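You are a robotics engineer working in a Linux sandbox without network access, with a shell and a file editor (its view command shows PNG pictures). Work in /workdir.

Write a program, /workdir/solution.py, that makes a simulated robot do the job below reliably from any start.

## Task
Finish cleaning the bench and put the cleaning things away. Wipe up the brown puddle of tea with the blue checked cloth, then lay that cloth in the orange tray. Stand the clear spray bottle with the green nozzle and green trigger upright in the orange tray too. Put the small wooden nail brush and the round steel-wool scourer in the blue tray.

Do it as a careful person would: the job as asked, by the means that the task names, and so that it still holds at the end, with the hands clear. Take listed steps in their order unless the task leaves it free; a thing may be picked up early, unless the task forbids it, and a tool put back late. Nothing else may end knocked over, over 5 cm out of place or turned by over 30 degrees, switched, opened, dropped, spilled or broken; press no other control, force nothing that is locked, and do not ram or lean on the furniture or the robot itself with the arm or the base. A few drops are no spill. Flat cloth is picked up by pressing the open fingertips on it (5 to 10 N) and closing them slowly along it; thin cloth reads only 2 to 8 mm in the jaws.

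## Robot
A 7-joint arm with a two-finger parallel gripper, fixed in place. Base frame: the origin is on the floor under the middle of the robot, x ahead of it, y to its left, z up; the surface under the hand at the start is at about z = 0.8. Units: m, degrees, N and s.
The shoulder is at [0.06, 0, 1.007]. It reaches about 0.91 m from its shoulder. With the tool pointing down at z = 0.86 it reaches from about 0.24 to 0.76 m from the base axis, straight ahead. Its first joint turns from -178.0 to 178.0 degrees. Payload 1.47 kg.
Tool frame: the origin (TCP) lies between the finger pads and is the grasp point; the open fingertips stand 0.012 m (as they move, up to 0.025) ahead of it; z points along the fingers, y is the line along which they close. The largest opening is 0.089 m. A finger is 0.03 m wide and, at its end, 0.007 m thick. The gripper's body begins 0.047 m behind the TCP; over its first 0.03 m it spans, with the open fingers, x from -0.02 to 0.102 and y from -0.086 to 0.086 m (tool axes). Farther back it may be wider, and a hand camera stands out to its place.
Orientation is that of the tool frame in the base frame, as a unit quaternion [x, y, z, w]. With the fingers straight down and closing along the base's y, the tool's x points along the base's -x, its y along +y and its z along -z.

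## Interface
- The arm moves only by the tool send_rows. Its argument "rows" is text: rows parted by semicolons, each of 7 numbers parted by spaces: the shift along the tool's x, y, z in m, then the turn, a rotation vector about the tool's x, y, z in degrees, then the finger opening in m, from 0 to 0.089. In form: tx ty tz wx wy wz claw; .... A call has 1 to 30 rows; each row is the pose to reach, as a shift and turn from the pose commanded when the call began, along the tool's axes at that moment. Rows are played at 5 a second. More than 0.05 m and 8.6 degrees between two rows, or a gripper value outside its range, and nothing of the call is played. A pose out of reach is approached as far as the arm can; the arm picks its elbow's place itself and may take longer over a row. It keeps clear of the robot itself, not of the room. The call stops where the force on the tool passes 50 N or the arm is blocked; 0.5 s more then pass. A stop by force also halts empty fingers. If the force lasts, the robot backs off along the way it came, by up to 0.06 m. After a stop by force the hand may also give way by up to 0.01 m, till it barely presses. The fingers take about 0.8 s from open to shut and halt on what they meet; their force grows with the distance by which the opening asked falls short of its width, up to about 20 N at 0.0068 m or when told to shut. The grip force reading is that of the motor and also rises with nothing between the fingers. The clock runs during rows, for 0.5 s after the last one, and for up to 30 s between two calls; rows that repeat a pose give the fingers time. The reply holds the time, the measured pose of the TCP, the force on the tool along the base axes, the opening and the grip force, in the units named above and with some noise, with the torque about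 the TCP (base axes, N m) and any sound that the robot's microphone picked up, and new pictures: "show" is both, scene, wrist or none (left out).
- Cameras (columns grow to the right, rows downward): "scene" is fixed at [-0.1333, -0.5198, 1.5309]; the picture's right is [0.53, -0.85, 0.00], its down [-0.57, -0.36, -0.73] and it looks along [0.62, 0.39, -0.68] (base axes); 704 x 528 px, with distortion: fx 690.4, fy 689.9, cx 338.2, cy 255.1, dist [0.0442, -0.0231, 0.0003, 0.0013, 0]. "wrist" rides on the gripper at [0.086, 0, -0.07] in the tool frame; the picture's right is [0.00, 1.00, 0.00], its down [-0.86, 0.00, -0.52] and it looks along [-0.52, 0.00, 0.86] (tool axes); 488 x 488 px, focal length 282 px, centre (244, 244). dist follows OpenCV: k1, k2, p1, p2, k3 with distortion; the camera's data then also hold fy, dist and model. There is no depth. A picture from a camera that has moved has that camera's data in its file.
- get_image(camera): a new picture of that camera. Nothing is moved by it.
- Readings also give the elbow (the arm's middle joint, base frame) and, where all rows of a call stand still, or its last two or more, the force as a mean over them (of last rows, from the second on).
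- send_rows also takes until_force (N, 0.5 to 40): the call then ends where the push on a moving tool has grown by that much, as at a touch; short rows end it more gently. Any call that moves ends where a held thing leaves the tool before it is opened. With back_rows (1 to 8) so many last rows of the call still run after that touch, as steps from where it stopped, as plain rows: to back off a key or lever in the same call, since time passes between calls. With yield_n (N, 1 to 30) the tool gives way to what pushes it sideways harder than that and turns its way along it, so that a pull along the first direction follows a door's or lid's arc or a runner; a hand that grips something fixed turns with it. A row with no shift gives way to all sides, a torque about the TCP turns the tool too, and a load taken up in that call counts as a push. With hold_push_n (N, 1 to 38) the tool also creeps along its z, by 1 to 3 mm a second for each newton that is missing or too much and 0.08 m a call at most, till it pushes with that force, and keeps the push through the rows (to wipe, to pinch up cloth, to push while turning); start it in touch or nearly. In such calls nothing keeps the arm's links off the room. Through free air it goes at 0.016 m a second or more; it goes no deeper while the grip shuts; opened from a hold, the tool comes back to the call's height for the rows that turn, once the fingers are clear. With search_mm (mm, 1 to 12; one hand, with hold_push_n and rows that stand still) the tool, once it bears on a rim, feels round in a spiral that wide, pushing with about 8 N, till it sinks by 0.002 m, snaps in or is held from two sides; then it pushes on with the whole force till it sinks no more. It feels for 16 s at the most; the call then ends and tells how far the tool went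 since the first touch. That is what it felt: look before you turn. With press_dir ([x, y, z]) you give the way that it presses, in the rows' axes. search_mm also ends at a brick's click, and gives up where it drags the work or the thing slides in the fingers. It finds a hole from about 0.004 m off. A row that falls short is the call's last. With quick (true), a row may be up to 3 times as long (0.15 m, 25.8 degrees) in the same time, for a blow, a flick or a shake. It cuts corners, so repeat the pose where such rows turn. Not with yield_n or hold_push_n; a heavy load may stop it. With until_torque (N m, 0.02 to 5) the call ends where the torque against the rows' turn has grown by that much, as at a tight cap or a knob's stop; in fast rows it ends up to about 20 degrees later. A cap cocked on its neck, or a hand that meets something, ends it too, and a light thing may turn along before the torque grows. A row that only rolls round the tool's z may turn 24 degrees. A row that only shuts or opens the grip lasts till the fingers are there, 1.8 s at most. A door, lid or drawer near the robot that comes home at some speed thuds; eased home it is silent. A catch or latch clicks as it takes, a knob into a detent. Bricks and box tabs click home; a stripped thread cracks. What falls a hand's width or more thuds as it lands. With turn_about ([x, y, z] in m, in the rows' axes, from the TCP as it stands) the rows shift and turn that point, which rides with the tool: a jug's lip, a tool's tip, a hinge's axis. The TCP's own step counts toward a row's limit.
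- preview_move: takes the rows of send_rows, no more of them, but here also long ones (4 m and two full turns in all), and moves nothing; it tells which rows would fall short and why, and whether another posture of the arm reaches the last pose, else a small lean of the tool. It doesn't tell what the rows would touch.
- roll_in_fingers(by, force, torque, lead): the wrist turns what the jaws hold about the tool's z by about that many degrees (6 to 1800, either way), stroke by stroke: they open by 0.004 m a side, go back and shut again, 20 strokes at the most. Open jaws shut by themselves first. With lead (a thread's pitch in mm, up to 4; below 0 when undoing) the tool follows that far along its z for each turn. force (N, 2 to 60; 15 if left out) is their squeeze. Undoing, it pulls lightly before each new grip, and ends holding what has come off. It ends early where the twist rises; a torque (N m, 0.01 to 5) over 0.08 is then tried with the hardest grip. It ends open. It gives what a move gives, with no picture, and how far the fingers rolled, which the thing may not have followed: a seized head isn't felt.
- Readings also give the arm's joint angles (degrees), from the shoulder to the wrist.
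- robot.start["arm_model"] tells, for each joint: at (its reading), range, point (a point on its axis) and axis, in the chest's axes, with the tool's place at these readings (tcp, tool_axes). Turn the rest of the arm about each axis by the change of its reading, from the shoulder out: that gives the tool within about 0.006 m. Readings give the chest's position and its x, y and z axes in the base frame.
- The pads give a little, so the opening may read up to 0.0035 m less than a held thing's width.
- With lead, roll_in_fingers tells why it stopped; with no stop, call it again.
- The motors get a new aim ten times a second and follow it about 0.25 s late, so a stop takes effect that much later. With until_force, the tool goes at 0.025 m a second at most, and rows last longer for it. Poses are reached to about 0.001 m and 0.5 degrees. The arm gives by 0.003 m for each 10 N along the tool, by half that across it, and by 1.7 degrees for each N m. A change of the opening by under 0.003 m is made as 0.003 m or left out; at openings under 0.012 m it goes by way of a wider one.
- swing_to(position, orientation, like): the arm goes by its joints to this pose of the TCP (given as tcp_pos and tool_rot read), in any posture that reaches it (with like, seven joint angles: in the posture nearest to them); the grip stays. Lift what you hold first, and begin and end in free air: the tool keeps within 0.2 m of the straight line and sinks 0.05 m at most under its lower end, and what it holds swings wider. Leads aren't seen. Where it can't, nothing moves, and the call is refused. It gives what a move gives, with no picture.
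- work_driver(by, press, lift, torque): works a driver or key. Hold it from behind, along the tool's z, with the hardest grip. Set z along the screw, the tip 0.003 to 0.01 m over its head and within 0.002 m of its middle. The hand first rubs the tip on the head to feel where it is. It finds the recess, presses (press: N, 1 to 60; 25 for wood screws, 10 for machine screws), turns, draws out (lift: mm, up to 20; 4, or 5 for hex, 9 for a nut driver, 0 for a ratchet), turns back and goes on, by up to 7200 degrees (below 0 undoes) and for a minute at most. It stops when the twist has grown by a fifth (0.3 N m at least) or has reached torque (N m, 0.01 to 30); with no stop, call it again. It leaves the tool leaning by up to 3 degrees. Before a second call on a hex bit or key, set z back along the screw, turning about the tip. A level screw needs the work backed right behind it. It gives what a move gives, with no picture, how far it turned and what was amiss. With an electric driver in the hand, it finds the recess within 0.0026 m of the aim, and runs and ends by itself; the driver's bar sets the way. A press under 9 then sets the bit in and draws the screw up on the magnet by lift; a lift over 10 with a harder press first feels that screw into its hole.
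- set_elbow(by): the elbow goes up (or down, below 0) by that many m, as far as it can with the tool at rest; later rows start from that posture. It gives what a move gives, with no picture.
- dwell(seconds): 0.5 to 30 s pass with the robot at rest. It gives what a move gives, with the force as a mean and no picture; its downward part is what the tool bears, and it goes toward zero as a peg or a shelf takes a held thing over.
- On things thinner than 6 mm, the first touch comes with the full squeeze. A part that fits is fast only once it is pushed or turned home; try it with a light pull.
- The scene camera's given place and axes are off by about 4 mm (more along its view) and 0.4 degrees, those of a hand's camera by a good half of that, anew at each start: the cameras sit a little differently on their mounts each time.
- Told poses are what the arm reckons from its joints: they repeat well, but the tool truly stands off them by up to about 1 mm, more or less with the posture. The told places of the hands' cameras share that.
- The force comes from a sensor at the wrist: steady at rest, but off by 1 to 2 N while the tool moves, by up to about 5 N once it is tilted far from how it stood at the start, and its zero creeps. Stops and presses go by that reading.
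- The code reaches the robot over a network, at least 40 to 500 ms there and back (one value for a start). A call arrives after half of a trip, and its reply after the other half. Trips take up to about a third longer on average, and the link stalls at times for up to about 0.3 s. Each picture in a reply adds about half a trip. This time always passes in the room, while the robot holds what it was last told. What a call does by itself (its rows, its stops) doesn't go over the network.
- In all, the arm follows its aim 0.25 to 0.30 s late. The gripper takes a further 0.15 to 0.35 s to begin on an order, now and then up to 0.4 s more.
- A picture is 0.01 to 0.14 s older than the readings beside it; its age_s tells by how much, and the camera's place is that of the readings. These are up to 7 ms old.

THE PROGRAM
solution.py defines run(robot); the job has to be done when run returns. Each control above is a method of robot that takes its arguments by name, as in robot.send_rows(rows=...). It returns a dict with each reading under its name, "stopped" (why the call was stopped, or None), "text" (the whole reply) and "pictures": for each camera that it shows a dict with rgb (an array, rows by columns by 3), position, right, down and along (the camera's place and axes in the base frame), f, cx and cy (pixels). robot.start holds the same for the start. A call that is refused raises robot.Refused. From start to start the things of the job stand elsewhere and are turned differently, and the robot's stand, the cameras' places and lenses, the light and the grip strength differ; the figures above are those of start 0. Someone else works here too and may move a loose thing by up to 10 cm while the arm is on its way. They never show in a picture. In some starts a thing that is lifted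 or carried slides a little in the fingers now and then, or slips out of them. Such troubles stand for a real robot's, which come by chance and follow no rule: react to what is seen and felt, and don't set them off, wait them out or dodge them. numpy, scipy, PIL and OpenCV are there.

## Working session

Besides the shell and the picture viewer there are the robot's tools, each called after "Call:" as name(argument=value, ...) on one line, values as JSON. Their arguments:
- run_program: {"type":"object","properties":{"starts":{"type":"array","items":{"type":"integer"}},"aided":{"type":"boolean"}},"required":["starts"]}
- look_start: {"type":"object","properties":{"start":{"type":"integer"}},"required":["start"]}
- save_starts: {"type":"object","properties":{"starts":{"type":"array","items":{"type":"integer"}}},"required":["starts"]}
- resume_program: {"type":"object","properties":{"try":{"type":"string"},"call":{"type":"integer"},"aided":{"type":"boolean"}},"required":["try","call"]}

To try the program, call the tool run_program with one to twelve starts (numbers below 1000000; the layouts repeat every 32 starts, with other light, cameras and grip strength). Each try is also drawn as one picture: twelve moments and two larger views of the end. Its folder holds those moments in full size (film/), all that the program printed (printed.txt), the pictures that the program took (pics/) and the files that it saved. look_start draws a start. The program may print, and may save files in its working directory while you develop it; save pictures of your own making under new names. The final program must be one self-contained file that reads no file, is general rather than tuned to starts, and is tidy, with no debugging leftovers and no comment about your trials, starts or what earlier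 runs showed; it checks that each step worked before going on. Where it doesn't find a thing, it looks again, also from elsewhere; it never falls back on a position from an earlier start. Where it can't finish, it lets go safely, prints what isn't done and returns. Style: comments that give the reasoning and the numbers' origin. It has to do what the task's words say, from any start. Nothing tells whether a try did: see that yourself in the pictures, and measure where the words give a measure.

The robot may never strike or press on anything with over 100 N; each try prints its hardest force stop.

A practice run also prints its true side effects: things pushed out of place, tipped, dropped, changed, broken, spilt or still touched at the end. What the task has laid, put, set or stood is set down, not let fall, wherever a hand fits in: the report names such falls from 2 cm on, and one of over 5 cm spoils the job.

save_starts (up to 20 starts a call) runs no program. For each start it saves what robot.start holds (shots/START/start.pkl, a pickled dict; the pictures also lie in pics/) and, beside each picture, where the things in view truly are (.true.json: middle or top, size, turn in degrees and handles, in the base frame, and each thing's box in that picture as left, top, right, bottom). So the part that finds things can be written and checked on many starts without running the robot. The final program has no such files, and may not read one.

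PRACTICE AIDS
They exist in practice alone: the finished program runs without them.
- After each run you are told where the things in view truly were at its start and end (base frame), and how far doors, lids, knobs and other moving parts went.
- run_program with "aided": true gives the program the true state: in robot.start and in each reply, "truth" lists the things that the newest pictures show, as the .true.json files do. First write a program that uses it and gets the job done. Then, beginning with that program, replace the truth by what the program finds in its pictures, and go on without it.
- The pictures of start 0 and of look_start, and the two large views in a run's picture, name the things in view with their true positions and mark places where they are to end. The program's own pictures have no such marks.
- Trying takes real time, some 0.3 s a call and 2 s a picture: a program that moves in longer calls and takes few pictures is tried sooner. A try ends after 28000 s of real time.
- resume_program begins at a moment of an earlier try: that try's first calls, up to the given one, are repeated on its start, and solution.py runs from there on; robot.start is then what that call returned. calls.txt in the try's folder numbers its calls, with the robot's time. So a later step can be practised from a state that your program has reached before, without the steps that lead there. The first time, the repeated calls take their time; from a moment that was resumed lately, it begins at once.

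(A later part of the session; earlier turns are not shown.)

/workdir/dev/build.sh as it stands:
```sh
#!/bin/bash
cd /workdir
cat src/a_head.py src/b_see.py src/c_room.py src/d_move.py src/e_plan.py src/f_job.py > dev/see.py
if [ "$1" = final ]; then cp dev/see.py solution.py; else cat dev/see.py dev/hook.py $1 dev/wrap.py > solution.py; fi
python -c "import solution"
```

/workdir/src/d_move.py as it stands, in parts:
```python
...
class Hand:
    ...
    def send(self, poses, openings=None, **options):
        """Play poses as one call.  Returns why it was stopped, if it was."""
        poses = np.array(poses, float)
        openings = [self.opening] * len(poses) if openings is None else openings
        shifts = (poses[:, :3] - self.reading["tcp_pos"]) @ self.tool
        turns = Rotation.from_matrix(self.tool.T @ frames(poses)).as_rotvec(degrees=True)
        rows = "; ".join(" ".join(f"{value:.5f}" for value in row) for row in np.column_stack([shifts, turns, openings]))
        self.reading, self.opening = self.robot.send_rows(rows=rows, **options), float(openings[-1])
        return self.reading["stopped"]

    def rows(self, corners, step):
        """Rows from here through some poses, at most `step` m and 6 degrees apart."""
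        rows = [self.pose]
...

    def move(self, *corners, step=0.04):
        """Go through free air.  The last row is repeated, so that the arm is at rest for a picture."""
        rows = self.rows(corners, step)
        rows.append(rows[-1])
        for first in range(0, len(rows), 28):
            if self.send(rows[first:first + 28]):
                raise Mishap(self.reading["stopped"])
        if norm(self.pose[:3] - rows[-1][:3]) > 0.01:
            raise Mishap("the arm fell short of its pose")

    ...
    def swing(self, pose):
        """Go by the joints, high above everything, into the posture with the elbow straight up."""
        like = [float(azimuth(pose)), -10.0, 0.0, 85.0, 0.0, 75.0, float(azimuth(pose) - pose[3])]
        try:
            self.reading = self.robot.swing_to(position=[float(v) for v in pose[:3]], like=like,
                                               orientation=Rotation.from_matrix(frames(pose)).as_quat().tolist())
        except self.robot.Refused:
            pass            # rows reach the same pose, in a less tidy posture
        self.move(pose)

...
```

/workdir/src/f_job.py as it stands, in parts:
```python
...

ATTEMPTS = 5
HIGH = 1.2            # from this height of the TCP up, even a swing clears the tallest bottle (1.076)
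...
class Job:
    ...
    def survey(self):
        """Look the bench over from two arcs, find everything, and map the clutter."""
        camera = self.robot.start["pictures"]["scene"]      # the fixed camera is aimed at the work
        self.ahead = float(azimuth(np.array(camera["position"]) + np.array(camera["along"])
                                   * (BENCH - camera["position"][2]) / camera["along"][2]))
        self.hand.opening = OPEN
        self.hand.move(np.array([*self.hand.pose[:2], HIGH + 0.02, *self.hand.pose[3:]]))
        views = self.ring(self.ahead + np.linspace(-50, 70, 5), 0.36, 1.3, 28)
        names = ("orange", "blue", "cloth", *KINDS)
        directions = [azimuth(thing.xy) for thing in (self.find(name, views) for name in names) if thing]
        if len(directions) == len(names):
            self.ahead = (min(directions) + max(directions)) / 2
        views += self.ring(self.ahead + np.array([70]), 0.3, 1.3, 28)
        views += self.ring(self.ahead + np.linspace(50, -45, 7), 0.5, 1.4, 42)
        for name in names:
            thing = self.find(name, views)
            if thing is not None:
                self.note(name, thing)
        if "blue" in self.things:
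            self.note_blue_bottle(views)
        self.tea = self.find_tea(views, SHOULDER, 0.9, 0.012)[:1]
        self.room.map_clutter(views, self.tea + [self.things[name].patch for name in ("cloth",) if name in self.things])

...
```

```bash
cd /workdir; sed -n 170,335p runs/010_start1/log.txt | grep -v -E "^[0-9]+ (swing_to|send_rows 2 )" | sed -e 's/q \[[^]]*\]//' | cut -c1-230
```

```text
== put_away brush
119 image wrist
  > find brush Thing(0.546 -0.449 y3 s1.00) 0.0s
122 image wrist
125 image wrist
  > find blue Thing(0.756 0.005 y-90 s0.86) 0.1s
  > approaches  App([ 0.72  -0.037  0.834  9.492  8.933 -4.189] hov[ 0.712 -0.035  0.914] cost 0.34 clear 0.019) 1.8s
  > approaches  App([ 0.796 -0.049  0.834 55.986 17.227 -2.453] hov[ 0.785 -0.062  0.914] cost 1.40 clear 0.015) 2.2s
== take brush
128 image wrist
  > find brush Thing(0.546 -0.449 y3 s1.00) 0.0s
  > approaches  App([ 0.532 -0.449  0.832  2.845 32.581 -1.502] hov[ 0.487 -0.449  0.912] cost 0.79 clear 0.017) 0.9s
  > route  [[  0.482  -0.409   1.117 -27.53   30.773  -0.511] [  0.484  -0.429   1.015 -12.343  31.677  -1.007] [  0.487  -0.449   0.912   2.845  32.581  -1.502]] 0.059999995231628425 0.0s
129 send_rows 10  t 229.1 p [0.488, -0.4497, 0.9113] F [-0.1, 0.1, 0.5] gap 0.0579   
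130 image wrist
  > home_in brush App([ 0.535 -0.451  0.832  2.845 32.581 -1.502] hov[ 0.49  -0.451  0.912] cost 0.79 clear 0.017) 1.1s
132 send_rows 19 {'until_force': 3.0} t 234.7 p [0.5358, -0.4511, 0.8314] F [0.2, -0.3, 0.9] gap 0.0579   
133 send_rows 11  t 238.5 p [0.5362, -0.4511, 0.8319] F [0.1, -0.3, 1.2] gap 0.036   
134 send_rows 7  t 240.6 p [0.5033, -0.4519, 0.8882] F [0.0, -0.1, 0.1] gap 0.036   
  > approaches  App([ 0.796 -0.037  0.838 68.15  31.044 -4.605] hov[ 0.795 -0.039  0.918] cost 1.24 clear 0.016) 2.2s
== set_down brush
  > route  [[ 0.456 -0.458  0.872 34.495 31.735 -2.941] [ 0.566 -0.087  0.921 56.771 31.278 -4.043] [ 0.795 -0.039  0.918 68.15  31.044 -4.605]] 0.01440378612279892 0.8s
135 send_rows 28  t 245.1 p [0.4627, -0.4573, 0.8736] F [0.5, -0.2, 0.5] gap 0.0109  STOP stopped in row 6: the held thing left the tool; the commanded pose is now the measured one 
!! MISHAP set_down brush stopped in row 6: the held thing left the tool; the commanded pose is now the measured one
!! MISHAP put_away brush stopped in row 6: the held thing left the tool; the commanded pose is now the measured one
== let_go 
136 send_rows 17 {'until_force': 2.0} t 246.6 p [0.4628, -0.4574, 0.8619] F [0.1, 0.4, 1.6] gap 0.0  STOP stopped in row 5: the force on the tool changed by as much as was asked; the commanded pose now lies on the row's line, as f
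137 send_rows 8  t 249.6 p [0.4632, -0.457, 0.862] F [0.5, -0.1, 0.8] gap 0.0347   
138 send_rows 6  t 251.4 p [0.4333, -0.4708, 0.9131] F [0.2, 0.0, 0.3] gap 0.0347   
== put_away brush
  > route  [[ 0.421 -0.455  1.009 29.452 31.833 -2.302] [ 0.408 -0.439  1.104 29.452 31.833 -2.302] [ 0.396 -0.423  1.2   29.452 31.833 -2.302]] 0.059999995231628425 0.0s
139 send_rows 10  t 254.1 p [0.3944, -0.4226, 1.1999] F [0.0, -0.1, 1.0] gap 0.0347   
142 image wrist
  > find brush Thing(0.495 -0.450 y12 s1.00) 0.0s
145 image wrist
  > find brush Thing(0.495 -0.449 y13 s1.00) 0.0s
148 image wrist
151 image wrist
  > find blue Thing(0.756 0.005 y-90 s0.84) 0.1s
  > approaches  App([ 0.779 -0.044  0.834 43.29  11.311 -4.181] hov[ 0.771 -0.047  0.914] cost 0.37 clear 0.021) 1.8s
  > approaches  App([ 0.798 -0.048  0.834 62.995 16.271 -4.904] hov[ 0.784 -0.063  0.914] cost 1.48 clear 0.014) 2.1s
== take brush
154 image wrist
  > find brush Thing(0.495 -0.449 y13 s1.00) 0.0s
  > approaches  App([ 0.491 -0.45   0.831 12.933 17.726 -0.224] hov[ 0.483 -0.452  0.911] cost 0.19 clear 0.034) 0.9s
  > route  [[  0.448  -0.407   1.117 -26.406  26.03   -0.174] [  0.466  -0.43    1.014  -6.737  21.878  -0.199] [  0.483  -0.452   0.911  12.933  17.726  -0.224]] 0.05745073676109314 0.0s
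155 send_rows 13  t 278.5 p [0.4831, -0.4497, 0.9097] F [-0.2, -0.1, 0.7] gap 0.0576   
156 image wrist
  > home_in brush App([ 0.494 -0.454  0.831 12.933 17.726 -0.224] hov[ 0.485 -0.456  0.911] cost 0.19 clear 0.034) 1.1s
158 send_rows 17 {'until_force': 3.0} t 283.7 p [0.4934, -0.4543, 0.8313] F [0.3, -0.5, 0.9] gap 0.0576   
159 send_rows 11  t 287.5 p [0.4934, -0.4542, 0.8314] F [0.0, 0.5, 1.0] gap 0.036   
160 send_rows 6  t 289.1 p [0.4872, -0.4543, 0.8859] F [-0.1, 0.1, 0.0] gap 0.0067  STOP stopped in row 6: the held thing left the tool; the commanded pose is now the measured one 
!! MISHAP take brush stopped in row 6: the held thing left the tool; the commanded pose is now the measured one
!! MISHAP put_away brush stopped in row 6: the held thing left the tool; the commanded pose is now the measured one
== let_go 
161 send_rows 19 {'until_force': 2.0} t 291.0 p [0.4869, -0.4544, 0.8609] F [0.6, 0.0, 1.7] gap 0.0  STOP stopped in row 7: the force on the tool changed by as much as was asked; the commanded pose now lies on the row's line, as f
162 send_rows 8  t 294.7 p [0.4869, -0.4545, 0.8608] F [0.1, 0.0, 1.9] gap 0.0344   
163 send_rows 6  t 296.5 p [0.4685, -0.4583, 0.9184] F [0.2, 0.2, 0.2] gap 0.0344   
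== put_away brush
  > route  [[ 0.452 -0.44   1.012 12.838 17.559 -0.357] [ 0.436 -0.422  1.106 12.838 17.559 -0.357] [ 0.419 -0.403  1.2   12.838 17.559 -0.357]] 0.059999995231628425 0.0s
164 send_rows 10  t 299.1 p [0.4182, -0.4041, 1.2001] F [0.0, 0.2, 0.6] gap 0.0344   
167 image wrist
  > find brush Thing(0.491 -0.448 y32 s1.00) 0.0s
170 image wrist
173 image wrist
  > find blue Thing(0.756 0.005 y-90 s0.85) 0.1s
  > approaches  App([ 0.723 -0.034  0.834 16.972  9.739 -1.032] hov[ 0.714 -0.035  0.914] cost 0.27 clear 0.019) 1.7s
  > approaches  App([ 0.794 -0.05   0.834 57.011 17.949 -3.912] hov[ 0.78  -0.063  0.914] cost 1.22 clear 0.018) 2.1s
== take brush
176 image wrist
  > find brush Thing(0.491 -0.448 y31 s1.00) 0.0s
  > approaches  App([ 0.488 -0.45   0.831 31.158 17.781  0.002] hov[ 0.481 -0.454  0.911] cost 0.27 clear 0.054) 0.9s
  > route  [[  0.447  -0.407   1.117 -20.31   25.934  -0.062] [  0.464  -0.43    1.014   5.424  21.858  -0.03 ] [  0.481  -0.454   0.911  31.158  17.781   0.002]] 0.05750674277544022 0.0s
177 send_rows 16  t 323.1 p [0.4803, -0.4524, 0.9105] F [0.0, 0.1, 0.6] gap 0.0579   
178 image wrist
  > home_in brush App([ 0.492 -0.454  0.831 31.158 17.781  0.002] hov[ 0.485 -0.458  0.911] cost 0.27 clear 0.054) 1.0s
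180 send_rows 17 {'until_force': 3.0} t 328.2 p [0.4918, -0.4539, 0.8313] F [0.5, 0.1, 0.9] gap 0.0579   
181 send_rows 11  t 332.1 p [0.4917, -0.4538, 0.8314] F [0.5, 0.0, 0.9] gap 0.036   
182 send_rows 6  t 333.9 p [0.4867, -0.4573, 0.8869] F [0.3, 0.2, 0.2] gap 0.036   
  > approaches  App([ 0.792 -0.047  0.836 60.312 18.512 -3.388] hov[ 0.782 -0.058  0.916] cost 1.03 clear 0.018) 2.1s
== set_down brush
  > route  [[ 0.482 -0.439  0.866 44.123 17.993 -1.494] [ 0.552 -0.099  0.907 60.312 18.512 -3.388] [ 0.782 -0.058  0.916 60.312 18.512 -3.388]] 0.024743593841791152 0.7s
183 send_rows 24  t 338.9 p [0.508, -0.3077, 0.8817] F [0.4, -0.1, 0.4] gap 0.0051  STOP stopped in row 8: the held thing left the tool; the commanded pose is now the measured one 
!! MISHAP set_down brush stopped in row 8: the held thing left the tool; the commanded pose is now the measured one
!! MISHAP put_away brush stopped in row 8: the held thing left the tool; the commanded pose is now the measured one
== let_go 
184 send_rows 18 {'until_force': 2.0} t 342.0 p [0.5078, -0.3079, 0.8273] F [-0.1, 0.5, 1.6] gap 0.0  STOP stopped in row 13: the force on the tool changed by as much as was asked; the commanded pose now lies on the row's line, as
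185 send_rows 8  t 345.4 p [0.5082, -0.3079, 0.8282] F [1.5, 0.0, 2.9] gap 0.0344   
186 send_rows 5  t 347.0 p [0.4939, -0.3204, 0.8836] F [0.4, -0.1, 0.3] gap 0.0344   
== put_away brush
  > route  [[ 0.494 -0.32   0.989 50.684 17.909 -2.261] [ 0.494 -0.32   1.095 50.684 17.909 -2.261] [ 0.494 -0.32   1.2   50.684 17.909 -2.261]] 0.059999995231628425 0.0s
187 send_rows 10  t 349.7 p [0.4943, -0.3225, 1.2004] F [-0.1, 0.3, 0.0] gap 0.0344   
190 image wrist
  > find brush Thing(0.494 -0.381 y51 s1.00) 0.0s
193 image wrist
  > find brush Thing(0.494 -0.382 y51 s1.00) 0.0s
196 image wrist
199 image wrist
  > find blue Thing(0.756 0.005 y-90 s0.86) 0.1s
  > approaches  App([ 0.734 -0.035  0.834 21.814  9.629 -0.897] hov[ 0.725 -0.038  0.914] cost 0.27 clear 0.019) 1.7s
  > approaches  App([ 0.796 -0.049  0.834 59.304 15.78  -6.265] hov[ 0.781 -0.061  0.914] cost 1.22 clear 0.016) 2.1s
== take brush
202 image wrist
  > find brush Thing(0.494 -0.382 y51 s1.00) 0.0s
  > approaches  App([   0.495   -0.38     0.831 -128.887   15.22    -0.039] hov[ 0.5   -0.375  0.911] cost 0.34 clear 0.060) 0.9s
  > route  [[   0.451   -0.34     1.117  -70.789   25.185   -0.039] [   0.475   -0.357    1.014  -99.838   20.203   -0.039] [   0.5     -0.375    0.911 -128.887   15.22    -0.039]] 0.05758001178503037 0.0s
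203 send_rows 19  t 377.5 p [0.4988, -0.3734, 0.9104] F [0.8, -0.2, 0.7] gap 0.0576   
204 image wrist
  > home_in brush App([   0.5     -0.374    0.831 -128.887   15.22    -0.039] hov[ 0.504 -0.369  0.911] cost 0.34 clear 0.060) 1.0s
206 send_rows 17 {'until_force': 3.0} t 382.6 p [0.5004, -0.3745, 0.8308] F [0.7, 0.4, 0.7] gap 0.0576   
207 send_rows 11  t 386.9 p [0.5003, -0.3745, 0.8308] F [0.1, 0.6, 1.3] gap 0.036   
208 send_rows 6  t 388.7 p [0.5032, -0.3705, 0.8874] F [0.1, 0.0, 0.5] gap 0.0355   
  > approaches  App([ 0.792 -0.05   0.839 55.134 10.753 -5.887] hov[ 0.776 -0.058  0.919] cost 1.89 clear 0.017) 2.0s
== set_down brush
  > route  [[  0.56   -0.322   0.865 -13.74   12.425  -3.828] [  0.528  -0.133   0.915  53.113  10.802  -5.826] [  0.776  -0.058   0.919  55.134  10.753  -5.887]] 0.022596212476491927 0.9s
209 send_rows 28  t 397.8 p [0.5404, -0.2124, 0.8938] F [0.2, -0.3, 0.3] gap 0.0355   
210 send_rows 15  t 401.4 p [0.776, -0.0572, 0.9189] F [-0.3, 0.2, 0.1] gap 0.0355   
211 send_rows 12 {'until_force': 2.0} t 404.4 p [0.7873, -0.0523, 0.8645] F [0.1, 0.2, 0.3] gap 0.0355   
212 send_rows 14 {'until_force': 2.0} t 407.1 p [0.7911, -0.0501, 0.8399] F [0.4, 0.3, 0.7] gap 0.0355  STOP stopped in row 10: the force on the tool changed by as much as was asked; the commanded pose now lies on the row's line, 
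213 send_rows 9  t 410.3 p [0.791, -0.0499, 0.8398] F [0.3, 0.5, 0.5] gap 0.0525   
214 send_rows 8  t 412.5 p [0.7757, -0.0586, 0.9196] F [0.0, 0.1, 0.6] gap 0.0525   
== put_away brush
  > route  [[ 0.692 -0.097  0.926 54.871 10.803 -5.879] [ 0.631 -0.083  0.969 54.871 10.803 -5.879] [ 0.598 -0.044  1.2   54.871 10.803 -5.879]] 0.027044853568077086 0.3s
215 send_rows 12  t 415.9 p [0.5977, -0.0441, 1.1987] F [0.3, 0.0, 0.3] gap 0.0525   
```

```bash
cd /workdir; python - <<'E'
import re
p='src/d_move.py'; s=open(p).read()
s=s.replace('''        self.reading, self.opening = self.robot.send_rows(rows=rows, **options), float(openings[-1])
        return self.reading["stopped"]
''','''        self.reading, self.opening = self.robot.send_rows(rows=rows, **options), float(openings[-1])
        if "left the tool" in (self.reading["stopped"] or ""):
            self.load = None
        return self.reading["stopped"]
''')
s=s.replace('''    def move(self, *corners, step=0.04):''','''    def move(self, *corners, step=0.04, slack=0.01):''')
s=s.replace('''rows[-1][:3]) > 0.01:''','''rows[-1][:3]) > slack:''')
s=s.replace('''            pass            # rows reach the same pose, in a less tidy posture
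        self.move(pose)''','''            pass            # rows reach the same pose, in a less tidy posture
        self.move(pose, slack=math.inf)      # a picture carries its camera's place, so near enough will do''')
open(p,'w').write(s)
p='src/f_job.py'; s=open(p).read()
s=s.replace('ATTEMPTS = 5','ATTEMPTS = 10')
s=s.replace("np.array([70]), 0.3, 1.3, 28)","np.array([70]), 0.33, 1.3, 28)")
open(p,'w').write(s)
E
dev/build.sh; nproc; free -g; df -h /workdir | tail -1; du -sh runs
```

```text
2
               total        used        free      shared  buff/cache   available
Mem:               3           0           3           0           0           3
Swap:              0           0           0
/dev/vda        252G  2.3G   79G   3% /
789M	runs
```

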